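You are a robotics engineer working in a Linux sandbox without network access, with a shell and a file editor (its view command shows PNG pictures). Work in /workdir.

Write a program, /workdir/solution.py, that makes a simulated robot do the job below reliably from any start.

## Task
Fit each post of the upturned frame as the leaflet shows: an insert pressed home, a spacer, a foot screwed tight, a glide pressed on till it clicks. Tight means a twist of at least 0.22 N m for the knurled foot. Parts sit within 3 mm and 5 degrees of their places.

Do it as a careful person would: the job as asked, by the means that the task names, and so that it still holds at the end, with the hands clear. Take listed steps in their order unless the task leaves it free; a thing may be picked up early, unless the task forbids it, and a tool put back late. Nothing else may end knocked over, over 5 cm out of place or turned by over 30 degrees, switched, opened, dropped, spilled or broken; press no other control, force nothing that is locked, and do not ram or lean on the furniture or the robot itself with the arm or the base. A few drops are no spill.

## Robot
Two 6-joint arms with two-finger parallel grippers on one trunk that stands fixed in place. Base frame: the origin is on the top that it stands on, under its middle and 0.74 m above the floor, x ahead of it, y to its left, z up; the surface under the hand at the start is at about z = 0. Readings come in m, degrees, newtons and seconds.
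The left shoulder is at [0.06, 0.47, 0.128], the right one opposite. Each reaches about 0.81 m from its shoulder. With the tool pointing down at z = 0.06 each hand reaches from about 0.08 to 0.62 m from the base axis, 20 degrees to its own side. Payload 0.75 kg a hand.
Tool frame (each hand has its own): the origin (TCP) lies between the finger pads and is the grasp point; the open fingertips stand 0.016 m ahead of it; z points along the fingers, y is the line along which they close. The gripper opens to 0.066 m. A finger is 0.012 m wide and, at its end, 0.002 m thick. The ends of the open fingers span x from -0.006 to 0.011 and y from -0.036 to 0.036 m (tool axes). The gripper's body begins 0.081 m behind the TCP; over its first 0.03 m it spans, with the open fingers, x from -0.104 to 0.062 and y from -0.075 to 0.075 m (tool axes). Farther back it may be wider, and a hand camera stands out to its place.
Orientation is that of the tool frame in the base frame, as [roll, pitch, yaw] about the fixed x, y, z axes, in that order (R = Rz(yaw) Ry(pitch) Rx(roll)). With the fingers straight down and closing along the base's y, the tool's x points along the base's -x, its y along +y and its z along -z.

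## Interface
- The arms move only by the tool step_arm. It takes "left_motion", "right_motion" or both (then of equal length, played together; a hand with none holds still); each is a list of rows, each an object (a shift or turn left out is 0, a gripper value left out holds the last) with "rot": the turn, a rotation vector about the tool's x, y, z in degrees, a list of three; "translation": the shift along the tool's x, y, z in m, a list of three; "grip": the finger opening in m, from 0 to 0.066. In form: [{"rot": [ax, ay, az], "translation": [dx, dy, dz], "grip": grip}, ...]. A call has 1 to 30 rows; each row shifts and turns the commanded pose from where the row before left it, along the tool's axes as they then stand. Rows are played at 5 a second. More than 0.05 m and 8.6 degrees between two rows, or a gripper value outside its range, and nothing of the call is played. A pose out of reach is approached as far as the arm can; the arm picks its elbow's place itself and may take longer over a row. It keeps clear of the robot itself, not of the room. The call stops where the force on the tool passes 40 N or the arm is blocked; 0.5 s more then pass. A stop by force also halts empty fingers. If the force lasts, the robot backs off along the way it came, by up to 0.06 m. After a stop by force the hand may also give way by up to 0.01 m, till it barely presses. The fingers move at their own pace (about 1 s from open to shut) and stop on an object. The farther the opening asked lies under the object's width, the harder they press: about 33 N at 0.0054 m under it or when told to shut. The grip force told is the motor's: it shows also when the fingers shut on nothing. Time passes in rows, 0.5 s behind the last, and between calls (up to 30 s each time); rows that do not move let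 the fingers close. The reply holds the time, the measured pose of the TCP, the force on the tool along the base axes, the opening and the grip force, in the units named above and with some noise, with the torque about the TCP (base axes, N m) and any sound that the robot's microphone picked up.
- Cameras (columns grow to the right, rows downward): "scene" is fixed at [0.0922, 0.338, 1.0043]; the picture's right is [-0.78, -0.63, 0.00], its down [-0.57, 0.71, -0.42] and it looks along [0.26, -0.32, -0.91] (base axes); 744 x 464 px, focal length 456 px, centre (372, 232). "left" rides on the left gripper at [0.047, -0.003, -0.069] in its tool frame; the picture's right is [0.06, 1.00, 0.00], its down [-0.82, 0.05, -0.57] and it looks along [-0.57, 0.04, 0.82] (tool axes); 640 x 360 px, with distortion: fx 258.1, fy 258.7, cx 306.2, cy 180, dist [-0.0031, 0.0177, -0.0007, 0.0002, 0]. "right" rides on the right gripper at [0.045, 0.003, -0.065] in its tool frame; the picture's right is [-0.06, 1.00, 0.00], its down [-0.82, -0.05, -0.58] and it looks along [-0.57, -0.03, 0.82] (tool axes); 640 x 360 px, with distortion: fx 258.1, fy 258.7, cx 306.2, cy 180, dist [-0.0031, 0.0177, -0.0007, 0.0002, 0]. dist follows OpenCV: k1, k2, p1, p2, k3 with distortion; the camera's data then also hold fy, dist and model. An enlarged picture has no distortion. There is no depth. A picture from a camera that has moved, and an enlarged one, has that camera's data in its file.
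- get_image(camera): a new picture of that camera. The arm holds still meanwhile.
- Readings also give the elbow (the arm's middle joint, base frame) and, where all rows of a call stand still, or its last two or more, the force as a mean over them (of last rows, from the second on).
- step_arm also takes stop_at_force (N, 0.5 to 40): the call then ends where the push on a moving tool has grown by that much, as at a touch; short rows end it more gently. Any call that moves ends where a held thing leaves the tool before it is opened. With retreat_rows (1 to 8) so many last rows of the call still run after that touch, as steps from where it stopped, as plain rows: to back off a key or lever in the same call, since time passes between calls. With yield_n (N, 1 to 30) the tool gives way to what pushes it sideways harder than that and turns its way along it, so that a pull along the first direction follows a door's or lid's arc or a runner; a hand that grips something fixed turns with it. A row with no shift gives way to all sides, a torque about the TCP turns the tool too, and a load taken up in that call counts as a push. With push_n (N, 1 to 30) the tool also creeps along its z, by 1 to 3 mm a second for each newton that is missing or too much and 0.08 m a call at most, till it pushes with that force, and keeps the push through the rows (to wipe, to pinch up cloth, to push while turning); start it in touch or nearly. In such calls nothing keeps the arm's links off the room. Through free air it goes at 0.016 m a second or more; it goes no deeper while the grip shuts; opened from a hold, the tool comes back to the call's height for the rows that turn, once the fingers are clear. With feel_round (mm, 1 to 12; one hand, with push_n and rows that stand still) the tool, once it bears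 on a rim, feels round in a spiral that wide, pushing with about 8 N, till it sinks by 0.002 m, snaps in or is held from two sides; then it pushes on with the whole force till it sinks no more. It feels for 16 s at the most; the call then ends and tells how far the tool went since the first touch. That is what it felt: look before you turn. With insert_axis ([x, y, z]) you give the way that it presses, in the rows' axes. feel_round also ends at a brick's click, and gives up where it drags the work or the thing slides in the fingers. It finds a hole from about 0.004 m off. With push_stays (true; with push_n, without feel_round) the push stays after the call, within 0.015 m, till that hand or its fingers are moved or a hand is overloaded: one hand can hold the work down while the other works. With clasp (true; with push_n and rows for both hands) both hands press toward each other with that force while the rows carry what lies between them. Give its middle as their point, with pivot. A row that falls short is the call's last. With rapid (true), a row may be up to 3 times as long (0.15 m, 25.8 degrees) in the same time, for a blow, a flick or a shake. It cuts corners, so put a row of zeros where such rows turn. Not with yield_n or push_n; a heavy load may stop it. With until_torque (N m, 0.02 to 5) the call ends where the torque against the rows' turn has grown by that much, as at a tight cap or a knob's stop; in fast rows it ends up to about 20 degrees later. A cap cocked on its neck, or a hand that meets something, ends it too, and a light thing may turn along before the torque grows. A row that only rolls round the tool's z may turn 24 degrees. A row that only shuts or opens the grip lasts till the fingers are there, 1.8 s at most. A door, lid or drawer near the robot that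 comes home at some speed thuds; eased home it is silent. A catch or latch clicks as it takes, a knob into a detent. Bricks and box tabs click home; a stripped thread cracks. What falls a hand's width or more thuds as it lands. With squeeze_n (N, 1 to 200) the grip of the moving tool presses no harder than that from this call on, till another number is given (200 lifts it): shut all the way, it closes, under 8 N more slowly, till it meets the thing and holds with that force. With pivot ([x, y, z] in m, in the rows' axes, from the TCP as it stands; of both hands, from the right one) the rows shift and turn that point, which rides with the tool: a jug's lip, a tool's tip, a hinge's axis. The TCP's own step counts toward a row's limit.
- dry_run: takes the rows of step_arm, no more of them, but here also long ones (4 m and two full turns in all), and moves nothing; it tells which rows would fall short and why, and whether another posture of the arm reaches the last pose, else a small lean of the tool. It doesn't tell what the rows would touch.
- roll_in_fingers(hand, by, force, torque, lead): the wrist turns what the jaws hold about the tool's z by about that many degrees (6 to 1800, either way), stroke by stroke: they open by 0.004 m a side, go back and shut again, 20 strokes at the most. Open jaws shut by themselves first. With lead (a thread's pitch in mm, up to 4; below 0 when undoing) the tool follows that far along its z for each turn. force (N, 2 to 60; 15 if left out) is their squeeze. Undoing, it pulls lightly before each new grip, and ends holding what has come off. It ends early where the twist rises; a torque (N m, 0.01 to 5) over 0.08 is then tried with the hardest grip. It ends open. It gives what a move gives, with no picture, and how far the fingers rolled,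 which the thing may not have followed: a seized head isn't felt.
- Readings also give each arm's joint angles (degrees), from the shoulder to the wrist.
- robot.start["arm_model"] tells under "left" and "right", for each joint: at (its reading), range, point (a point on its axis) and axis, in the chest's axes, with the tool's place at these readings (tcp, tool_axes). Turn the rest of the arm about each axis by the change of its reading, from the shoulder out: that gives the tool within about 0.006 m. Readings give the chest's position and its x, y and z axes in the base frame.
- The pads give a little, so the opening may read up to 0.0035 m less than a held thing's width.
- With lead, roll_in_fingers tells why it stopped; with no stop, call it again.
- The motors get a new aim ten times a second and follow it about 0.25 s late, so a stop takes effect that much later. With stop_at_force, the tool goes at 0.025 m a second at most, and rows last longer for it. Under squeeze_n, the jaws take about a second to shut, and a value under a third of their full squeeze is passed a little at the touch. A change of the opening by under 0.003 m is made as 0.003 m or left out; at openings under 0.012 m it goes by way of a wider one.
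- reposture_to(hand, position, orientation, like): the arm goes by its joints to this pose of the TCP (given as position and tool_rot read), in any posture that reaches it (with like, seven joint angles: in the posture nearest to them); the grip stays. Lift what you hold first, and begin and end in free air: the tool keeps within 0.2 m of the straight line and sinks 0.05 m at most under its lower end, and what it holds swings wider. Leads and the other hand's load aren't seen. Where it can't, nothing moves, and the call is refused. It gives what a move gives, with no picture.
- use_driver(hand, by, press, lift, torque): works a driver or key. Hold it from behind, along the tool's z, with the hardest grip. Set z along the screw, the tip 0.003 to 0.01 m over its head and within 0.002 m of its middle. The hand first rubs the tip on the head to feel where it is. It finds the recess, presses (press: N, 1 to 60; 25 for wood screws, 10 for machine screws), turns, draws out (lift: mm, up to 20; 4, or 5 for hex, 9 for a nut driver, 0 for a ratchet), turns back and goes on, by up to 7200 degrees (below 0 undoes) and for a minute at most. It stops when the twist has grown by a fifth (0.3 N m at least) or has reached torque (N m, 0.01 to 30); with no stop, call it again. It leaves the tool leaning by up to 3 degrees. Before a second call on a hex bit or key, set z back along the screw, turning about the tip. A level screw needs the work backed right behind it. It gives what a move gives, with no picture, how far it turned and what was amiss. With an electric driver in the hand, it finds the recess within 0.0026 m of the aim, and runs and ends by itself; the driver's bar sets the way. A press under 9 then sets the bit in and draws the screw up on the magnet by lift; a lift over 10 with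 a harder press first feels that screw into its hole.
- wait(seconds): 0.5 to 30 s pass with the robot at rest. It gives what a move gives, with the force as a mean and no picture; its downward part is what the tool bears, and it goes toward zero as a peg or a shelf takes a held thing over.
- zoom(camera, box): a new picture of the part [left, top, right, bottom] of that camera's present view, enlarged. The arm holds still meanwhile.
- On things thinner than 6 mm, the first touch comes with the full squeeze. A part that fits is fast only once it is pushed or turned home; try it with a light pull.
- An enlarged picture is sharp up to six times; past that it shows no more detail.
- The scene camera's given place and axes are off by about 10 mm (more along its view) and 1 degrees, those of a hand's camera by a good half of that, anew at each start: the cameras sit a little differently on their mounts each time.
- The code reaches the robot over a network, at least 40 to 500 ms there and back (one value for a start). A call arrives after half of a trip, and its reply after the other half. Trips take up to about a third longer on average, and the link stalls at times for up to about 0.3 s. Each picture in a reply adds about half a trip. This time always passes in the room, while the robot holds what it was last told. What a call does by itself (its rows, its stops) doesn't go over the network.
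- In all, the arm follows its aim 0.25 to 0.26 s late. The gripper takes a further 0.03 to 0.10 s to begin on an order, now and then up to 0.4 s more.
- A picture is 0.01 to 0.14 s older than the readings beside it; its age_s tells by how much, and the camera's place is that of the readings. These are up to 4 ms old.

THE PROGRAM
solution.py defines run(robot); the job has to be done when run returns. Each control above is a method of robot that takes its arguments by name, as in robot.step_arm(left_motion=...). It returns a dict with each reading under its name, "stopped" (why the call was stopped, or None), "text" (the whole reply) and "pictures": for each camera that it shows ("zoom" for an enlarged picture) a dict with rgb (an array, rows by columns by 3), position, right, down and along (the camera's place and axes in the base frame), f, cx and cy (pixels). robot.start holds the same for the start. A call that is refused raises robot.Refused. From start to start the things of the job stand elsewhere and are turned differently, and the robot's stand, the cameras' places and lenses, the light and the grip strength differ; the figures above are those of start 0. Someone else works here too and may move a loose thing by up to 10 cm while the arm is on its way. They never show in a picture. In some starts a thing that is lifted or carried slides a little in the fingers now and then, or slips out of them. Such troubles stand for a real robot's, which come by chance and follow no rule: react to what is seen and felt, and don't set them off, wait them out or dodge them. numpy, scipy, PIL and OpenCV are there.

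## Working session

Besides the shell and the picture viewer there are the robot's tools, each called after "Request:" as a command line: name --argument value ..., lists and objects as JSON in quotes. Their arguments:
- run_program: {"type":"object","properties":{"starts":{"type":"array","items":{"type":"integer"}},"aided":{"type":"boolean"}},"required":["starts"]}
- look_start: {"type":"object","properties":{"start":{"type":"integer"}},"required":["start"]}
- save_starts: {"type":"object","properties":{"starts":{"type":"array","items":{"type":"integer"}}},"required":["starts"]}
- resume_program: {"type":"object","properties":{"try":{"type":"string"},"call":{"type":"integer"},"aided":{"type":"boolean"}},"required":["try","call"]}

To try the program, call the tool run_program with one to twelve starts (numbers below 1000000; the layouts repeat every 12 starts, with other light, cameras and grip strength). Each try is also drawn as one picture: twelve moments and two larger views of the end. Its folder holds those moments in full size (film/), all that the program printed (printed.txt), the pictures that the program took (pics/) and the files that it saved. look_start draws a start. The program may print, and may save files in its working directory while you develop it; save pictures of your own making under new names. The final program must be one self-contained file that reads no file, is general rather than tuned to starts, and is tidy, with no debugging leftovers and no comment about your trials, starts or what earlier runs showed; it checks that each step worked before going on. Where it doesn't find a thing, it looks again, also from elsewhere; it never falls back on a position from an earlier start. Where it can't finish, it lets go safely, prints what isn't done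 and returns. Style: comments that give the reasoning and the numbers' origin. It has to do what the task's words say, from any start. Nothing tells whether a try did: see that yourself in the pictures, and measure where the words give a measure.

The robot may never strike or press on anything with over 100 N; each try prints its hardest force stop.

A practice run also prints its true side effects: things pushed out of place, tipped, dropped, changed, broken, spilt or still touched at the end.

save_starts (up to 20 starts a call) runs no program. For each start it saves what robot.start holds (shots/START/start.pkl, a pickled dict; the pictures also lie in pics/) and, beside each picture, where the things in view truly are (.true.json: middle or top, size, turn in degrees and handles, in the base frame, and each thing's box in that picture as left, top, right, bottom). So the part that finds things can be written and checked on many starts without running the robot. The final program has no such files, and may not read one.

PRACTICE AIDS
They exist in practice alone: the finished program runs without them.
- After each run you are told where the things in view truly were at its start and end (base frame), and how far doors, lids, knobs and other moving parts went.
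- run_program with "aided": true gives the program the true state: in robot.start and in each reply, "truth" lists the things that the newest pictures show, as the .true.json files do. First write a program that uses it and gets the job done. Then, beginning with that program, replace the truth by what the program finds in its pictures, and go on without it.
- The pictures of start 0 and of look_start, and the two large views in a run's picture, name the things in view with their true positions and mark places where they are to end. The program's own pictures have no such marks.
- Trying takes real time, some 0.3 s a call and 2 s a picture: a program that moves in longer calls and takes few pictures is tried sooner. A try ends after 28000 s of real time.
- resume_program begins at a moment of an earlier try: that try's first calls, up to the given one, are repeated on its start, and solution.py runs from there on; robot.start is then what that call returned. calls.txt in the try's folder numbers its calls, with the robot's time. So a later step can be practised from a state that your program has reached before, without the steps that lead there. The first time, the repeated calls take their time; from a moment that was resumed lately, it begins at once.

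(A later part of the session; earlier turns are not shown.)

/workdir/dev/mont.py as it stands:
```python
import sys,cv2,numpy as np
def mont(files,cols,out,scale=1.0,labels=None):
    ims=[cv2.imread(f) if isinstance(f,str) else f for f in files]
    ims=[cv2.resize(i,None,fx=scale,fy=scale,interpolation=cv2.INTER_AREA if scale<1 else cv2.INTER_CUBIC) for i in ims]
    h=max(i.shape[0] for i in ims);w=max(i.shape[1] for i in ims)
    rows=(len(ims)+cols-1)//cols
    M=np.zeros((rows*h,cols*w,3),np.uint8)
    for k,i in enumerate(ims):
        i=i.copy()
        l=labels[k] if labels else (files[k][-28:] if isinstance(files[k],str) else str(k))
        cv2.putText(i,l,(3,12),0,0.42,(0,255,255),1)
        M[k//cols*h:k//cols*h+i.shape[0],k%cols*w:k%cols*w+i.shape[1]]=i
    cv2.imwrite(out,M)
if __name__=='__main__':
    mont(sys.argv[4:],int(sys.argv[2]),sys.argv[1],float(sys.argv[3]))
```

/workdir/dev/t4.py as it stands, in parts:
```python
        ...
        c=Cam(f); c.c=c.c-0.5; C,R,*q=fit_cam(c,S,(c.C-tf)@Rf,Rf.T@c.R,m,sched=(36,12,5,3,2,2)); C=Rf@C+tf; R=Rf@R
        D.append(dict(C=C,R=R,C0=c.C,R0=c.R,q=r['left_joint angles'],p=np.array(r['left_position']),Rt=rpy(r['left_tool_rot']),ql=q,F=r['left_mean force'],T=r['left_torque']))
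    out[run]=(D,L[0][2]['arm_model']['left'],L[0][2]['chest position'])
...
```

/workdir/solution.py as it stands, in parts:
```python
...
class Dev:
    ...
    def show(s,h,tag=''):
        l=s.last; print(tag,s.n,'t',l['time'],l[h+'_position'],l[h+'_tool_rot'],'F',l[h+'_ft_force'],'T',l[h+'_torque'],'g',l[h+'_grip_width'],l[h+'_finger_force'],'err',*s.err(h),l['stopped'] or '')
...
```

```bash
cd /workdir
cat > dev/src/10_geometry.py <<'E'
import itertools

import cv2
import numpy as np
from scipy.optimize import least_squares
from scipy.spatial.transform import Rotation

MM = 0.001
DEG = np.pi / 180
UP = np.array([0.0, 0.0, 1.0])


class Trouble(Exception):
    """A step did not work out; the text says what was seen or felt."""


# ---------------------------------------------------------------------------
# Poses (4 x 4 matrices)
# ---------------------------------------------------------------------------

def pose(rotation=np.eye(3), position=(0, 0, 0)):
    matrix = np.eye(4)
    matrix[:3, :3], matrix[:3, 3] = rotation, position
    return matrix


def shift(x=0.0, y=0.0, z=0.0):
    return pose(position=(x, y, z))


def turn_x(angle):
    c, s = np.cos(angle), np.sin(angle)
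    return np.array([[1, 0, 0, 0], [0, c, -s, 0], [0, s, c, 0], [0, 0, 0, 1.0]])


def turn_y(angle):
    c, s = np.cos(angle), np.sin(angle)
    return np.array([[c, 0, s, 0], [0, 1, 0, 0], [-s, 0, c, 0], [0, 0, 0, 1.0]])


def turn_z(angle):
    c, s = np.cos(angle), np.sin(angle)
    return np.array([[c, -s, 0, 0], [s, c, 0, 0], [0, 0, 1, 0], [0, 0, 0, 1.0]])


def inverse(matrix):
    return pose(matrix[:3, :3].T, -matrix[:3, 3] @ matrix[:3, :3])


def from_vector(vector):
    """The pose for six numbers: a shift and a rotation vector."""
    return pose(cv2.Rodrigues(np.array(vector[3:], float))[0], vector[:3])


def to_vector(matrix):
    return np.r_[matrix[:3, 3], Rotation.from_matrix(matrix[:3, :3]).as_rotvec()]


def between(first, second, share):
    return first @ from_vector(share * to_vector(inverse(first) @ second))


def place(matrix, points):
    return np.asarray(points) @ matrix[:3, :3].T + matrix[:3, 3]


def unit(vectors):
    return vectors / np.maximum(np.linalg.norm(vectors, axis=-1, keepdims=True), 1e-12)


def wrap(angle, period=2 * np.pi):
    return (angle + period / 2) % period - period / 2


def heading(vector):
    return np.arctan2(vector[1], vector[0])


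def lean(matrix):
    """The angle between a pose's z axis and the vertical."""
    return np.arccos(np.clip(matrix[2, 2], -1, 1))


def distance(first, second):
    return np.linalg.norm(first[:3, 3] - second[:3, 3])


def tool_attitude(azimuth, tilt=0.0):
    """Fingers down and closing across the azimuth, then tilted to point along it."""
    return turn_z(azimuth) @ turn_y(np.pi - tilt)

E
cat > dev/src/20_shapes.py <<'E'

# ---------------------------------------------------------------------------
# Shapes
# ---------------------------------------------------------------------------

class Prism:
    """A rounded rectangle (a disc, if all rounding) drawn out along its own z; sizes in mm."""

    def __init__(self, half_x, half_y, radius, bottom, top, at=np.eye(4), rims=True):
        self.core = np.array([half_x - radius, half_y - radius]) * MM
        self.radius, self.ends = radius * MM, (bottom * MM, top * MM)
        self.at, self.rims = at, rims
        # For ray casting it is the inside of 24 side planes and two end planes.
        around = np.arange(24) * np.pi / 12
        sides = np.c_[np.cos(around), np.sin(around), np.zeros(24)]
        reach = np.abs(sides[:, :2]) @ self.core + self.radius * np.cos(np.pi / 24)
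        self.normals = np.vstack([sides, UP, -UP]) @ at[:3, :3].T
        self.offsets = np.r_[reach, self.ends[1], -self.ends[0]] + self.normals @ at[:3, 3]

    def entry(self, eye, rays):
        """How many ray lengths from the eye each ray enters; infinite where it misses."""
        slope = rays @ self.normals.T
        cross = (self.offsets - self.normals @ eye) / np.where(slope == 0, 1e-12, slope)
        first = np.where(slope < 0, cross, -np.inf).max(axis=1)
        last = np.where(slope >= 0, cross, np.inf).min(axis=1)
        return np.where((first < last) & (last > 0), first, np.inf)

    def gap(self, points):
        """The distance of points from the surface, negative inside."""
        local = place(inverse(self.at), points)
        side = np.abs(local[..., :2]) - self.core
        side = (np.linalg.norm(np.maximum(side, 0), axis=-1)
                + np.minimum(side.max(axis=-1), 0) - self.radius)
        end = np.maximum(self.ends[0] - local[..., 2], local[..., 2] - self.ends[1])
        return (np.hypot(np.maximum(side, 0), np.maximum(end, 0))
                + np.minimum(np.maximum(side, end), 0))

    def section(self, step):
        """Points round the cross-section and their outward normals."""
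        points, normals = [], []
        on_arc = max(2, int(np.ceil(self.radius * np.pi / 2 / step)))
        for quarter, signs in enumerate([(1, 1), (-1, 1), (-1, -1), (1, -1)]):
            angles = (quarter + (np.arange(on_arc) + 0.5) / on_arc) * np.pi / 2
            normals.append(np.c_[np.cos(angles), np.sin(angles)])
            points.append(self.core * signs + self.radius * normals[-1])
            normal, along = turn_z((quarter + 1) * np.pi / 2)[:2, :2].T
            length = 2 * self.core[quarter % 2]
            count = int(round(length / step))
            normals.append(np.tile(normal, (count, 1)))
            points.append(self.core * signs + self.radius * normal
                          + np.outer((np.arange(count) + 0.5) / max(count, 1) * length, along))
        return np.vstack(points), np.vstack(normals)

    def ring(self, height, step):
        """The cross-section at a height: points, tangents and outward directions."""
        points, normals = self.section(step)
        outward = np.c_[normals, np.zeros(len(points))]
        return np.c_[points, np.full(len(points), height)], np.cross(UP, outward), outward

    def outline(self, eye, step):
        """Where the surface turns away from the eye: points, tangents, outward directions."""
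        eye = place(inverse(self.at), eye)
        pieces = []
        for height, sign in zip(self.ends, (-1, 1)) if self.rims else ():
            points, tangents, outward = self.ring(height, step)
            side_seen = ((eye - points) * outward).sum(axis=1) > 0
            keep = side_seen != ((eye[2] - height) * sign > 0)
            pieces.append((points[keep], tangents[keep], outward[keep] + sign * UP))
        around = (np.arange(360) + 0.5) * DEG
        normals = np.c_[np.cos(around), np.sin(around)]
        points = np.sign(normals) * self.core + self.radius * normals
        seen = ((eye[:2] - points) * normals).sum(axis=1) > 0
        heights = np.arange(self.ends[0] + step / 2, self.ends[1], step)
        ones = np.ones((len(heights), 1))
        for i in np.flatnonzero(seen != np.roll(seen, -1)):
            i = i if seen[i] else (i + 1) % 360
            pieces.append((np.c_[ones * points[i], heights], ones * UP,
                           ones * np.r_[normals[i], 0]))
        pieces.append((np.zeros((0, 3)),) * 3)
        points, tangents, outward = (np.vstack(part) for part in zip(*pieces))
        return place(self.at, points), tangents @ self.at[:3, :3].T, outward @ self.at[:3, :3].T


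def disc(radius, bottom, top):
    return Prism(radius, radius, radius, bottom, top)


def square(half, radius, bottom, top, at=np.eye(4)):
    return Prism(half, half, radius, bottom, top, at)


class Shape:
    """Solid prisms, and the edges by which a picture shows where they are."""

    def __init__(self, name, solids):
        self.name, self.solids = name, solids

    def entry(self, eye, rays):
        return np.min([solid.entry(eye, rays) for solid in self.solids], axis=0)

    def gap(self, points):
        return np.min([solid.gap(points) for solid in self.solids], axis=0)

    def edges(self, eye, step, pixel):
        """Silhouette points with the outward normals of their planes of sight."""
        points, tangents, outward = (np.vstack(part) for part in zip(
            *[solid.outline(eye, step) for solid in self.solids]))
        rays = points - eye
        normals = unit(np.cross(rays, tangents))
        normals *= np.sign((normals * outward).sum(axis=1))[:, None]
        aside = normals * np.linalg.norm(rays, axis=1, keepdims=True) * pixel
        free = np.isinf(self.entry(eye, rays + aside)) & np.isinf(self.entry(eye, rays + 4 * aside))
        return points[free], normals[free]


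POST_TOP = 120 * MM
POST_PLACES = [shift(x * MM, y * MM) for x, y in [(125, 75), (-125, 75), (-125, -75), (125, -75)]]


def frame_shape():
    solids = [square(19, 4, 0, 120, at) for at in POST_PLACES]
    for half_width, half_height, height in [(12.5, 15, 15.3), (9.8, 10.8, 80)]:
        for side in (1, -1):
            for half_length, aside, azimuth in [(104, 75, 0), (54, 125, np.pi / 2)]:
                at = turn_z(azimuth) @ shift(0, side * aside * MM, height * MM) @ turn_y(np.pi / 2)
                solids.append(Prism(half_height, half_width, 6, -half_length, half_length, at,
                                    rims=False))
    return Shape("frame", solids)


FRAME = frame_shape()

E
cat > dev/src/40_arm.py <<'E'

# ---------------------------------------------------------------------------
# Arms
# ---------------------------------------------------------------------------

OPEN = 0.066


class Link:
    """The robot, and its newest readings."""

    def __init__(self, robot):
        self.robot, self.readings = robot, robot.start

    def call(self, name, **arguments):
        try:
            reply = getattr(self.robot, name)(**arguments)
        except self.robot.Refused as refusal:
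            raise Trouble(f"{name} was refused: {refusal}") from None
        if "left_position" in reply:
            self.readings = reply
        return reply


class Arm:
    """One arm: its geometry, what its readings are off by, and how to move it.

    Joint vectors hold: turn of the base, lean of the upper arm, bend of the elbow, roll of the
    forearm, bend of the wrist, roll of the tool. They are always as the motors read them; poses
    are always the true ones unless named "read".
    """

    def __init__(self, link, side):
        self.link, self.side = link, side
        start = link.robot.start
        model = start["arm_model"][side]
        points = np.array(model["point"])
        self.shoulder = points[1] + start["chest position"]
        self.lengths = np.linalg.norm(np.diff([*points[[1, 3, 5]], model["tcp"]], axis=0), axis=1)
        # Six joint offsets, the shift of the arm's base, and shift and turn of the camera.
        self.errors = np.zeros(15)
        self.aim = self.solve(self.read_pose(), np.zeros(6))
        ranges = np.array(model["range"])[[0, 1, 3, 4, 5, 6]] * DEG
        pitching = np.array([0, 1, 1, 0, 1, 0])
        zero = (self.aim - np.array(model["at"])[[0, 1, 3, 4, 5, 6]] * DEG) * pitching
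        self.limits = ranges + zero[:, None]
        self.mount = inverse(self.read_pose()) @ camera_pose(start["pictures"][side])
        self.sag = np.zeros(6)

    def links(self, joints):
        """Elbow, wrist and tool pose for joint angles."""
        base, upper, bend, roll, wrist_bend, tool_roll = joints
        elbow = shift(*self.shoulder) @ turn_z(base) @ turn_y(upper) @ shift(z=self.lengths[0])
        wrist = elbow @ turn_y(bend) @ shift(z=self.lengths[1])
        tool = wrist @ turn_z(roll) @ turn_y(wrist_bend) @ turn_z(tool_roll) @ shift(z=self.lengths[2])
        return elbow[:3, 3], wrist[:3, 3], tool

    def solve(self, tool, near):
        """Joint angles for a tool pose (elbow up), or None beyond the arm's length."""
        upper, fore, hand = self.lengths
        wrist = tool[:3, 3] - hand * tool[:3, 2] - self.shoulder
        span = np.linalg.norm(wrist)
        cosine = (span ** 2 - upper ** 2 - fore ** 2) / (2 * upper * fore)
        if abs(cosine) > 1:
            return None
        base, bend = heading(wrist), np.arccos(cosine)
        rise = np.arccos(wrist[2] / span) - np.arctan2(fore * np.sin(bend), upper + fore * cosine)
        rest = (turn_z(base) @ turn_y(rise + bend)).T @ pose(tool[:3, :3])
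        joints = np.array([base, rise, bend, np.arctan2(rest[1, 2], rest[0, 2]), lean(rest),
                           np.arctan2(rest[2, 1], -rest[2, 0])])
        return near + wrap(joints - near)

    def tool_at(self, joints, errors=None):
        errors = self.errors if errors is None else errors
        return shift(*errors[6:9]) @ self.links(joints + errors[:6])[2]

    def camera_at(self, joints, errors=None):
        errors = self.errors if errors is None else errors
        return self.tool_at(joints, errors) @ self.mount @ from_vector(errors[9:])

    def joints_for(self, tool, spare=6 * DEG):
        """Joint angles that put the tool there with some range to spare, or None."""
        joints = self.solve(shift(*-self.errors[6:9]) @ tool, np.zeros(6))
        if joints is None:
            return None
        joints -= self.errors[:6]
        within = np.all((joints > self.limits[:, 0] + spare) & (joints < self.limits[:, 1] - spare))
        # A nearly straight elbow or wrist swings about for small moves of the tool.
        return joints if within and min(joints[2], joints[4]) > 2.5 * spare else None

    def reading(self, name):
        return self.link.readings[f"{self.side}_{name}"]

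    def read_pose(self):
        attitude = Rotation.from_euler("xyz", self.reading("tool_rot"), degrees=True)
        return pose(attitude.as_matrix(), self.reading("position"))

    @property
    def joints(self):
        joints = self.solve(self.read_pose(), self.aim)
        return self.aim - self.sag if joints is None else joints

    @property
    def tool(self):
        return self.tool_at(self.joints)

    def rows_through(self, path, pace=1.0):
        """Rows that take the aim through joint vectors, at most 30 mm and 6 degrees each."""
        rows, joints = [], self.aim
        last = self.links(joints)[2]
        for goal in path:
            fine = [self.links(joints + (goal - joints) * share)[2] for share in np.linspace(0, 1, 5)]
            steps = np.array([to_vector(inverse(a) @ b) for a, b in zip(fine, fine[1:])])
            count = 4 * max(np.linalg.norm(steps[:, :3], axis=1).max() / (30 * MM),
                            np.linalg.norm(steps[:, 3:], axis=1).max() / (6 * DEG)) / pace
            count = max(1, int(np.ceil(count)))
            for share in np.arange(1, count + 1) / count:
                following = self.links(joints + (goal - joints) * share)[2]
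                step = to_vector(inverse(last) @ following)
                rows.append({"translation": step[:3].tolist(), "rot": (step[3:] / DEG).tolist()})
                last = following
            joints = goal
        self.aim = joints
        return rows

    def play(self, rows, **options):
        for first in range(0, len(rows), 30):
            reply = self.link.call("step_arm", **{f"{self.side}_motion": rows[first:first + 30]},
                                   **options)
            if reply["stopped"]:
                self.rebase()
                break
        return reply

    def rebase(self):
        """After a stop or a felt move the robot aims at about where the tool has got to."""
        self.aim = self.joints + self.sag

    def follow(self, path, pace=1.0, **options):
        return self.play(self.rows_through([joints + self.sag for joints in path], pace), **options)

    def grip(self, opening, **options):
        return self.play([{"grip": float(opening)}], **options)

    def look(self, box=None):
        """A picture from the hand's camera, enlarged to the box if there is one."""
        if box is None:
            picture = self.link.call("get_image", camera=self.side)["pictures"][self.side]
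        else:
            picture = self.link.call("zoom", camera=self.side, box=box)["pictures"]["zoom"]
        view = View(picture)
        view.joints = self.solve(view.pose @ inverse(self.mount), self.aim)
        view.pose = self.camera_at(view.joints)
        return view

E
cat > dev/src/30_view.py <<'E'

# ---------------------------------------------------------------------------
# Pictures
# ---------------------------------------------------------------------------

def camera_pose(picture):
    axes = np.array([picture["right"], picture["down"], picture["along"]]).T
    return pose(Rotation.from_matrix(axes).as_matrix(), picture["position"])


class View:
    def __init__(self, picture):
        self.rgb = np.asarray(picture["rgb"])
        self.pose = camera_pose(picture)
        self.focal = np.array([picture["f"], picture.get("fy", picture["f"])], float)
        # The given centre counts from the picture's corner, arrays from the first pixel's middle.
        self.centre = np.array([picture["cx"], picture["cy"]]) - 0.5
        self.distortion = np.array(picture.get("dist", np.zeros(5)), float)
        self.size = np.array(self.rgb.shape[1::-1])
        self.joints = None
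        self.hidden = np.zeros(self.rgb.shape[:2], np.float32)
        self.smooth = cv2.GaussianBlur(self.rgb.astype(np.float32), (0, 0), 0.7)
        self.grey = self.smooth.mean(axis=2)

    def pixels(self, points):
        """Where points in the camera's own axes show."""
        flat = points[..., :2] / np.maximum(points[..., 2:], 1e-3)
        x, y = flat[..., 0], flat[..., 1]
        k1, k2, p1, p2, k3 = self.distortion
        r2 = np.minimum(x * x + y * y, 4.0)
        radial = 1 + r2 * (k1 + r2 * (k2 + r2 * k3))
        bent = np.stack([x * radial + 2 * p1 * x * y + p2 * (r2 + 2 * x * x),
                         y * radial + 2 * p2 * x * y + p1 * (r2 + 2 * y * y)], axis=-1)
        return bent * self.focal + self.centre

    def project(self, points):
        return self.pixels(place(inverse(self.pose), points))

    def shows(self, pixels):
        inside = np.all((pixels > 2) & (pixels < self.size - 3), axis=-1)
        return inside & (sample(self.hidden, pixels) < 0.5)


def sample(image, pixels):
    flat = np.clip(pixels, -1e4, 1e4).astype(np.float32).reshape(-1, 2)
    if not len(flat):
        return np.zeros(pixels.shape[:-1] + image.shape[2:], np.float32)
    padded = np.resize(flat, (-(-len(flat) // 256), 256, 2))
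    values = cv2.remap(image, padded, None, cv2.INTER_LINEAR, borderMode=cv2.BORDER_REPLICATE)
    return values.reshape(-1, *image.shape[2:])[:len(flat)].reshape(pixels.shape[:-1] + image.shape[2:])

E
cat > dev/rec.py <<'E'

# ======================= DEV ONLY =======================
import pickle, time, sys, traceback, os
np.set_printoptions(precision=4,suppress=True,linewidth=170)
_out=None
def P(*a):
    global _out
    if _out is None: _out=open('out.txt','w')
    print(*a,file=_out,flush=True)
class Rec:
    def __init__(s,robot):
        s._r=robot; s.start=robot.start; s.Refused=robot.Refused; s.n=0; s.truth=robot.start.get('truth'); s.f=open('rec.pkl','wb'); s._put('start',{},robot.start); s.t0=time.time()
    def _put(s,name,kw,r):
        rec=dict(r); rec['pictures']={c:{a:b for a,b in p.items() if a!='rgb'} for c,p in r.get('pictures',{}).items()}
        pickle.dump((name,kw,rec),s.f); s.f.flush()
    def __getattr__(s,name):
        def f(**kw):
            s.n+=1
            try: r=getattr(s._r,name)(**kw)
            except s.Refused as e:
                s._put(name,kw,{'refused':str(e)}); raise
            if r.get('truth'): s.truth=r['truth']
            s._put(name,kw,r); return r
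        return f
E
cat > dev/build.py <<'E'
import sys,glob
src=''.join(open(f).read() for f in sorted(glob.glob('/workdir/dev/src/*.py')))
if len(sys.argv)>1: src+=open('/workdir/dev/rec.py').read()+''.join(open(f).read() for f in sys.argv[1:])
open('/workdir/solution.py','w').write(src); compile(src,'solution.py','exec')
E
cat > dev/lib.py <<'E'
import glob as _g, json
for _f in sorted(_g.glob('/workdir/dev/src/*.py')): exec(compile(open(_f).read(),_f,'exec'))
import pickle, glob
np.set_printoptions(precision=4,suppress=True,linewidth=170)
from mont import mont
def load(run):
    """list of (name, kwargs, reply) with pictures restored"""
    run=glob.glob(f'/workdir/runs/{run}')[0]; L=[]
    with open(run+'/rec.pkl','rb') as f:
        while True:
            try: L.append(pickle.load(f))
            except EOFError: break
    for i,(n,k,r) in enumerate(L):
        for c,p in r.get('pictures',{}).items(): p['file']=f'{run}/pics/{i:03d}_{c}.png'
    return L
def pic(p):
    if isinstance(p,str): p=dict(json.load(open(p[:-4]+'.json')),file=p)
    return dict(p,rgb=cv2.imread(p['file'])[:,:,::-1].copy())
def bright(rgb,sc=1,g=0.6):
    im=cv2.resize(rgb[:,:,::-1],None,fx=sc,fy=sc,interpolation=cv2.INTER_CUBIC); return (255*(im/255.)**g).astype(np.uint8)
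def dots(im,uv,sc=1,col=(0,255,0),r=1):
    for u in uv:
        if np.abs(u).max()<5000: cv2.circle(im,tuple(int(x) for x in np.round((u+.5)*sc-.5)),r,col,-1)
    return im
E
cat > dev/e4.py <<'E'
def run(robot):
    robot=Rec(robot); link=Link(robot); a=Arm(link,'left'); b=Arm(link,'right')
    # start 6, offsets from the offline fit
    a.errors[:9]=np.r_[np.array([-0.8,0.1,-0.1,2.2,0.7,-2.0])*DEG,0.0027,-0.0015,0]
    ct=np.array([-4.2,6.9,0.5])*MM; cr=np.array([0.1,-0.1,-0.3])*DEG; M=a.mount[:3,:3]; a.errors[9:]=np.r_[M.T@ct,M.T@cr]
    def go(T,pace=1,n=0):
        q=a.joints_for(T); a.follow([q],pace)
        for i in range(n):
            a.sag+=0.8*(q-a.joints); a.follow([q])
        P(robot.n,'go',to_vector(inverse(T)@a.tool)*[1e3,1e3,1e3,57,57,57])
    def line(T,n=2):
        T0=a.tool; a.follow([a.joints_for(between(T0,T,s)) for s in np.arange(1,7)/6]); go(T,1,n)
    th={t['name']+str(t['centre'][:2]):t for t in robot.truth}
    items=[('insert',(0.395,0.471),-5,0.029-0.008,0.038),('spacer',(0.233,0.424),0,0.0045,0.026),('foot',(0.139,0.156),-80,0.018,0.042),('glide',(0.48,0.071),-90,0.003,0.039)]
    for name,xy,az,ztip,w in items:
        R=tool_attitude(az*DEG,(10 if name=='glide' else 0)*DEG); G=shift(*xy,ztip+0.016)@R
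        hi=shift(*xy,0.22)@(R if name!='glide' else tool_attitude(-45*DEG,25*DEG))
        go(hi); line(shift(z=0.05)@G); a.look(); a.look([170,20,450,280])
        line(G,3); a.look(); a.look([170,20,450,280])
        r=a.grip(0,squeeze_n=20); P(name,a.reading('grip_width'),a.reading('finger_force'))
        line(shift(z=0.04)@G,0); a.look(); a.look([170,20,450,280]); P([t for t in robot.truth if t['centre'][2]>0.035 and 'frame' not in t['name']])
        line(shift(z=0.001)@G,2); a.grip(OPEN); line(shift(z=0.06)@G,0); line(hi,0)
    for o in (0.05,0.04,0.03,0.02,0.0):
        a.grip(o); a.look()
E
python3 dev/build.py dev/e4.py
```

```text
(no output)
```

Request:
run_program --starts '[6]' --aided true

```text
start 6: the program crashed; ended at 146 s after 114 calls; force stops 11, the hardest at 60 N; side effects: none; picture: runs/006_start6/film.png
truly, at the start (base frame, m): upturned stool frame middle [0.323, 0.223, 0.06], turned -90.0 degrees; brass spacer middle [0.233, 0.424, 0.006], turned 39.0 degrees; brass spacer middle [0.655, 0.456, 0.006], turned -130.0 degrees; brass spacer middle [0.471, 0.345, 0.006], turned 166.0 degrees; brass spacer middle [0.516, 0.522, 0.006], turned -102.0 degrees; push-in insert middle [0.395, 0.471, 0.015], turned -5.0 degrees; knurled foot middle [0.139, 0.156, 0.02], turned 176.0 degrees; rubber glide middle [0.429, -0.024, 0.006], turned 77.0 degrees; push-in insert middle [0.259, 0.551, 0.015], turned 47.0 degrees; knurled foot middle [0.14, 0.017, 0.02], turned -89.0 degrees; rubber glide middle [0.442, -0.132, 0.006], turned -96.0 degrees; push-in insert middle [0.45, 0.538, 0.015], turned -62.0 degrees; knurled foot middle [0.462, 0.155, 0.02], turned 167.0 degrees; rubber glide middle [0.48, 0.071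, 0.006], turned -173.0 degrees; push-in insert middle [0.393, 0.602, 0.015], turned 10.0 degrees; knurled foot middle [0.338, 0.016, 0.02], turned 65.0 degrees
truly, at the end (base frame, m): upturned stool frame middle [0.325, 0.249, 0.06], turned -85.0 degrees; brass spacer middle [0.233, 0.424, 0.006], turned 39.0 degrees; brass spacer middle [0.471, 0.345, 0.006], turned 166.0 degrees; brass spacer middle [0.516, 0.522, 0.006], turned -102.0 degrees; push-in insert middle [0.397, 0.472, 0.015], turned -5.0 degrees; knurled foot middle [0.13, 0.104, 0.015], turned -23.0 degrees; rubber glide middle [0.429, -0.024, 0.006], turned 77.0 degrees; push-in insert middle [0.259, 0.551, 0.015], turned 47.0 degrees; knurled foot middle [0.14, 0.017, 0.02], turned -89.0 degrees; rubber glide middle [0.442, -0.132, 0.006], turned -96.0 degrees; knurled foot middle [0.462, 0.155, 0.02], turned 167.0 degrees; rubber glide middle [0.475, 0.071, 0.006], turned -170.0 degrees; knurled foot middle [0.338, 0.016, 0.02], turned 65.0 degrees; rubber glide middle [0.608, -0.082, 0.006], turned -12.0 degrees; feet leaflet middle [0.622, 0.203, 0.133], turned -90.0 degrees; short tube middle [0.445, -0.33, 0.013], turned 0.0 degrees
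Traceback (most recent call last):
  File "solution.py", line 477, in run
    a.grip(o); a.look()
               ~~~~~~^^
  File "solution.py", line 427, in look
    view.pose = self.camera_at(view.joints)
                ~~~~~~~~~~~~~~^^^^^^^^^^^^^
  File "solution.py", line 353, in camera_at
    return self.tool_at(joints, errors) @ self.mount @ from_vector(errors[9:])
           ~~~~~~~~~~~~^^^^^^^^^^^^^^^^
  File "solution.py", line 349, in tool_at
    return shift(*errors[6:9]) @ self.links(joints + errors[:6])[2]
                                            ~~~~~~~^~~~~~~~~~~~
TypeError: unsupported operand type(s) for +: 'NoneType' and 'float'
```

```bash
cd /workdir; cat runs/006*/out.txt | sed 's/  */ /g' | cut -c1-200; python3 dev/mont.py dev/a.png 3 0.9 runs/006*/pics/*zoom.png
```

```text
1 go [-1.171 0.261 2.1017 -0.0019 0.3746 0.0232]
5 go [ 0.1136 -0.6541 1.0527 0.1513 0.2253 -0.1457]
12 go [ 0.0866 0.3559 0.8524 -0.0534 0.2919 -0.1431]
insert 0.0375 18.5
17 go [5.1869 0.149 8.9732 0.0666 1.7149 0.0176]
[{'name': 'push-in insert', 'centre': [0.391, 0.472, 0.047], 'size': [0.038, 0.038, 0.029], 'yaw': -5.0, 'tilt': 1, 'foot_top_z': [0.032, 0.062]}]
23 go [ 0.3651 -0.0557 0.3654 0.0471 0.202 0.0522]
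26 go [ 5.7846 0.3401 9.0537 -0.0984 1.5155 -0.1024]
28 go [ 2.1913 0.8092 9.6496 -0.0305 1.2579 -0.3534]
29 go [-0.3131 2.5237 3.1052 -0.2894 -0.188 0.0546]
33 go [ 1.1407 1.7691 2.1279 -0.4003 0.429 -0.3604]
40 go [ -9.3853 0.2839 -45.3861 0.7579 -3.4614 0.5082]
spacer 0.0 0.1
45 go [ 0.6512 2.4863 -1.6078 0.0587 -0.4253 -0.281 ]
[]
51 go [ -2.7147 1.7106 -23.9676 0.8738 -4.0504 0.1915]
54 go [-9.5479 1.6761 19.1736 -1.0609 0.8331 0.0098]
56 go [-81.9434 -30.887 47.5005 0.719 0.5926 0.4427]
57 go [-37.076 24.6765 134.9207 -9.2852 6.2219 -1.0109]
61 go [ 2.3753 6.3092 -7.5435 -2.5115 -0.7533 -2.6648]
68 go [-0.7632 11.3841 6.7474 -2.2336 -0.2309 -1.878 ]
foot 0.0 6.0
73 go [-24.6779 0.5915 22.2066 0.6795 -1.135 -0.7893]
[]
79 go [-3.7322 1.9532 1.7112 -0.4552 0.1212 -0.4118]
82 go [-38.3247 -17.7379 15.855 4.2414 -1.9359 1.0714]
84 go [-114.1075 -53.6081 38.5372 12.8294 -4.5372 7.8881]
85 go [-43.0555 -83.7479 116.3467 15.1071 -4.3939 3.9627]
89 go [-12.4714 -18.3155 33.1721 6.5502 0.1462 3.8566]
96 go [ -5.0196 -9.4215 -15.8236 0.3812 -0.811 1.1139]
glide 0.0 6.7
101 go [-6.5747 6.9136 4.4042 0.081 -0.8709 0.6729]
[{'name': 'feet leaflet', 'centre': [0.622, 0.203, 0.133], 'size': [0.42, 0.193, 0.265], 'yaw': -90.0, 'tilt': 0, 'foot_top_z': [0.0, 0.265]}]
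107 go [-4.3175 -0.7232 -9.2302 -0.7249 -1.353 0.4307]
110 go [-0.0594 4.0461 20.1236 2.6228 1.9154 -0.0069]
112 go [-27.3049 26.685 42.2316 -0.0278 4.6098 3.4748]
```

View /workdir/dev/a.png

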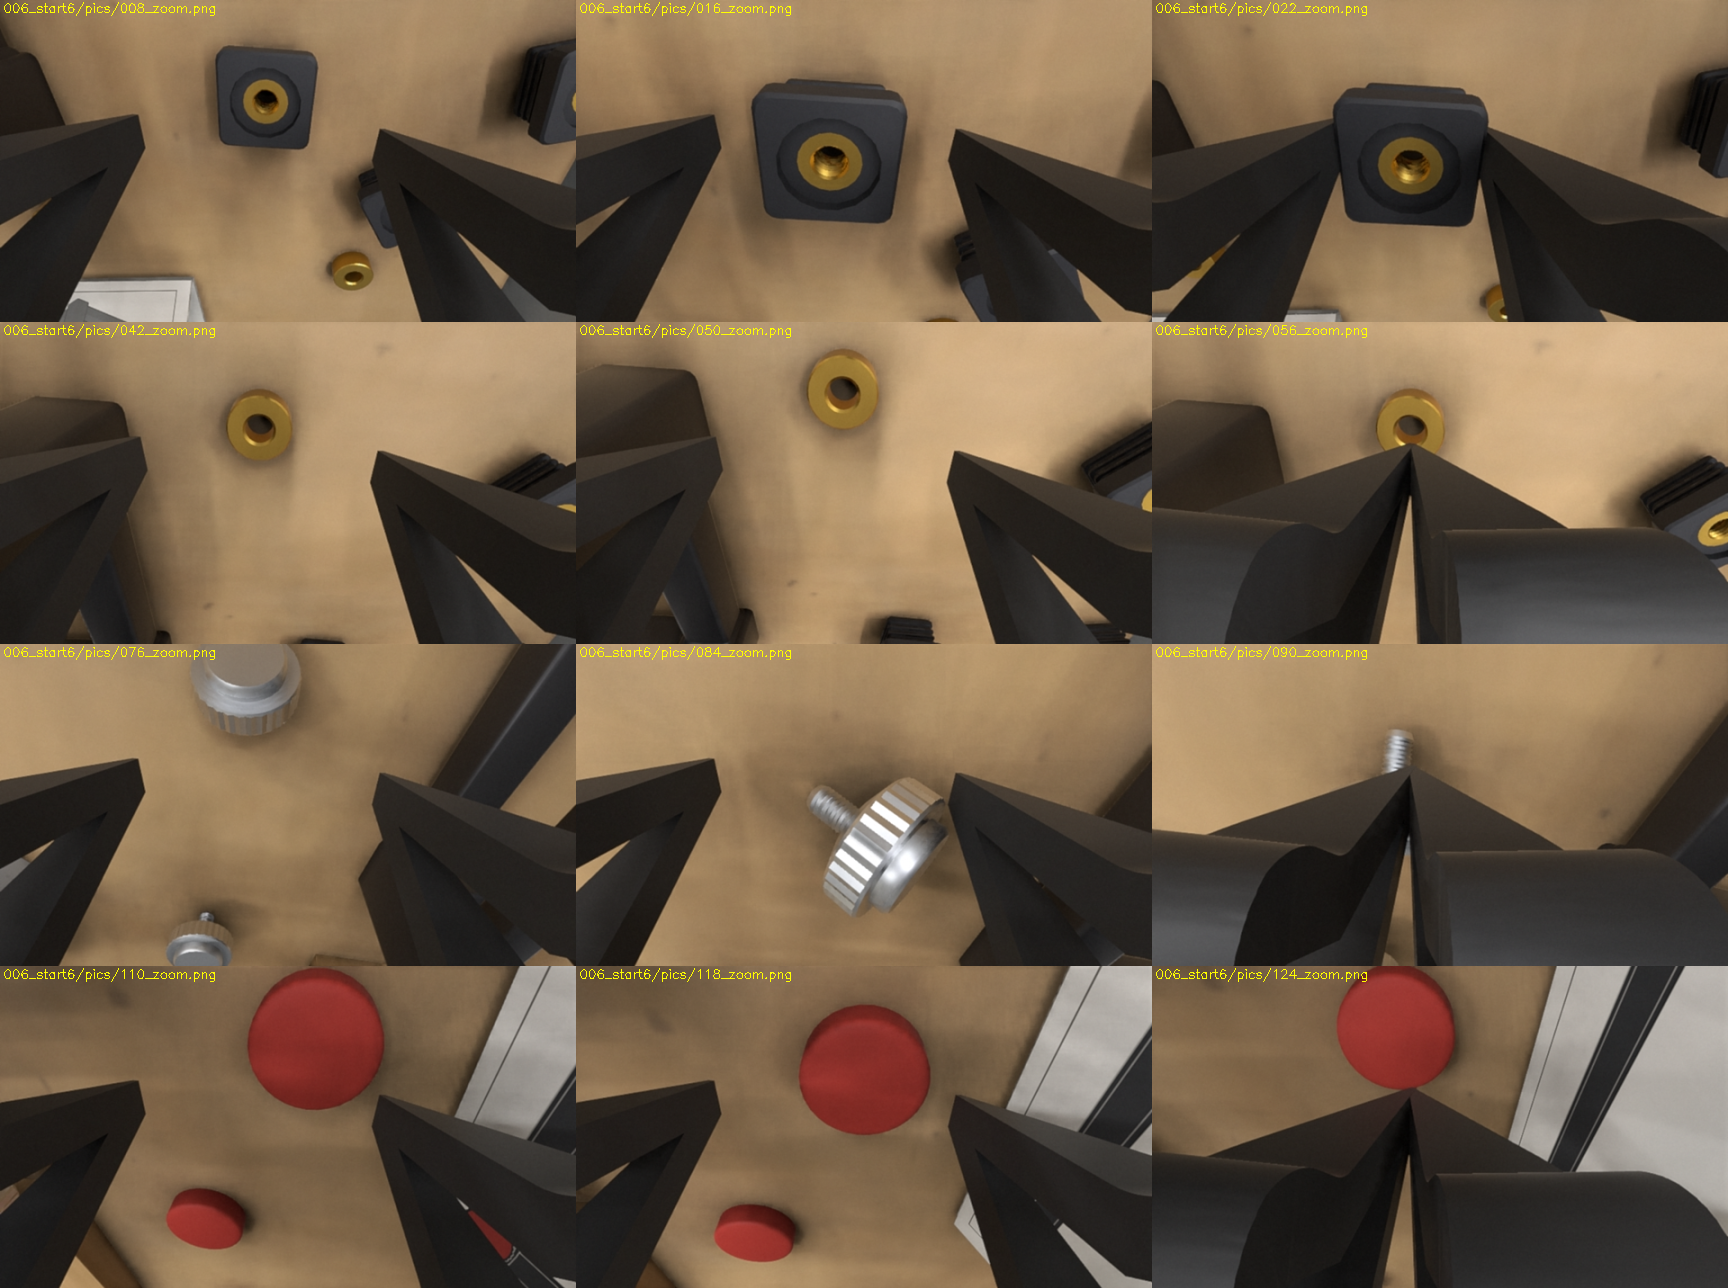

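```bash
cd /workdir
python3 - <<'E'
s=open('/workdir/dev/lib.py').read()
s=s.replace("""    for i,(n,k,r) in enumerate(L):
        for c,p in r.get('pictures',{}).items(): p['file']=f'{run}/pics/{i:03d}_{c}.png'
""","""    fs=sorted([f for f in glob.glob(run+'/pics/*.png') if not f.split('/')[-1].startswith('000_')],key=lambda f:int(f.split('/')[-1].split('_')[0])); j=0
    for i,(n,k,r) in enumerate(L):
        for c,p in r.get('pictures',{}).items():
            if i==0: p['file']=f'{run}/pics/000_{c}.png'
            else: p['file']=fs[j]; j+=1
""")
open('/workdir/dev/lib.py','w').write(s)
E
cat > dev/e5.py <<'E'
def run(robot):
    robot=Rec(robot); link=Link(robot); a=Arm(link,'left'); b=Arm(link,'right')
    sv=View(robot.start['pictures']['scene'])
    b.follow([b.joints_for(shift(0.36,-0.47,0.3)@tool_attitude(0))])
    T=shift(0.3,-0.05,0.36)@tool_attitude(-75*DEG,80*DEG)
    for roll,g in ((0,OPEN),(90,OPEN),(-90,OPEN),(160,OPEN),(0,0.038),(90,0.038),(0,0.0)):
        q=a.joints_for(T@turn_z(roll*DEG),0.01); P(q/DEG); a.follow([q]); a.grip(g); link.call('wait',seconds=0.5)
        u=sv.project(place(a.tool,[0,0,-0.1])); link.call('zoom',camera='scene',box=[int(u[0]-100),int(u[1]-100),int(u[0]+100),int(u[1]+100)])
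    a.follow([a.joints_for(shift(0.3,0.2,0.33)@tool_attitude(-60*DEG,40*DEG))])
    for o in (0.066,0.055,0.042,0.036,0.025,0.012,0.0):
        a.grip(o); link.call('wait',seconds=0.5); a.look()
E
python3 dev/build.py dev/e5.py
```

```text
(no output)
```

Request:
run_program --starts '[3]'

```text
start 3: the program ran to its end; ended at 88 s after 53 calls; force stops 0; side effects: none; picture: runs/007_start3/film.png
truly, at the start (base frame, m): upturned stool frame middle [0.232, 0.18, 0.06], turned 166.0 degrees; brass spacer middle [0.605, 0.41, 0.006], turned -21.0 degrees; brass spacer middle [0.451, 0.252, 0.006], turned 116.0 degrees; brass spacer middle [0.329, 0.422, 0.006], turned 106.0 degrees; brass spacer middle [0.136, 0.358, 0.006], turned -126.0 degrees; push-in insert middle [0.47, 0.366, 0.015], turned 10.0 degrees; knurled foot middle [0.281, -0.027, 0.02], turned 1.0 degrees; rubber glide middle [0.426, 0.018, 0.006], turned 177.0 degrees; push-in insert middle [0.462, 0.16, 0.015], turned -166.0 degrees; knurled foot middle [0.437, -0.045, 0.02], turned -24.0 degrees; rubber glide middle [0.35, -0.023, 0.006], turned 17.0 degrees; push-in insert middle [0.219, 0.379, 0.015], turned 40.0 degrees; knurled foot middle [0.143, -0.061, 0.02], turned 45.0 degrees; rubber glide middle [0.471, 0.094, 0.006], turned -175.0 degrees; push-in insert middle [0.405, 0.433, 0.015], turned -93.0 degrees; knurled foot middle [0.455, -0.136, 0.02], turned 20.0 degrees
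truly, at the end (base frame, m): upturned stool frame middle [0.232, 0.18, 0.06], turned 166.0 degrees; brass spacer middle [0.605, 0.41, 0.006], turned -21.0 degrees; brass spacer middle [0.451, 0.252, 0.006], turned 116.0 degrees; brass spacer middle [0.136, 0.358, 0.006], turned -126.0 degrees; push-in insert middle [0.47, 0.366, 0.015], turned 10.0 degrees; knurled foot middle [0.281, -0.027, 0.02], turned 1.0 degrees; rubber glide middle [0.426, 0.018, 0.006], turned 177.0 degrees; push-in insert middle [0.462, 0.16, 0.015], turned -166.0 degrees; knurled foot middle [0.437, -0.045, 0.02], turned -24.0 degrees; rubber glide middle [0.35, -0.023, 0.006], turned 17.0 degrees; push-in insert middle [0.219, 0.379, 0.015], turned 40.0 degrees; knurled foot middle [0.143, -0.061, 0.02], turned 45.0 degrees; rubber glide middle [0.471, 0.094, 0.006], turned -175.0 degrees; push-in insert middle [0.405, 0.433, 0.015], turned -93.0 degrees; knurled foot middle [0.455, -0.136, 0.02], turned 20.0 degrees; rubber glide middle [0.627, -0.174, 0.006], turned 161.0 degrees
```

```bash
cd /workdir/dev; cat > t7.py <<'E'
from lib import *
L=load('007*'); ims=[]
for i,(n,k,r) in enumerate(L):
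    if n=='zoom':
        rd=L[i-1][2]; T=pose(Rotation.from_euler('xyz',rd['left_tool_rot'],degrees=True).as_matrix(),rd['left_position'])
        v=View(pic(r['pictures']['zoom']))
        # rectify onto the tool plane facing the camera
        e=place(inverse(T),v.pose[:3,3]); ax=1 if abs(e[0])>abs(e[1]) else 0
        zz,uu=np.meshgrid(np.arange(-260,40,0.5),np.arange(-130,130,0.5)); Pt=np.zeros(zz.shape+(3,)); Pt[...,2]=zz*MM; Pt[...,ax]=uu*MM
        im=bright(sample(v.rgb,v.project(place(T,Pt))),1,0.5)
        for z in range(-260,40,20): cv2.line(im,((z+260)*2,0),((z+260)*2,8),(0,0,255)); cv2.putText(im,str(z),((z+260)*2-12,30),0,0.35,(0,0,255))
        for u in range(-120,130,20): cv2.putText(im,'xy'[ax]+str(u),(0,(u+130)*2+3),0,0.35,(0,0,255))
        for z in range(-260,40,20):
            for u in range(-120,130,20): cv2.circle(im,((z+260)*2,(u+130)*2),1,(0,255,0),-1)
        ims.append(im); print(e)
mont([ims[i] for i in (0,1,2,3,4,6)],3,'a.png')
E
python3 t7.py
```

```text
[-0.6893 -0.1538 -0.4232]
[-0.1513  0.6921 -0.4263]
[ 0.1495 -0.6924 -0.4298]
[ 0.6042  0.3731 -0.4265]
[-0.6922 -0.155  -0.4293]
[-0.151   0.6936 -0.4287]
[-0.6927 -0.1502 -0.4321]
```

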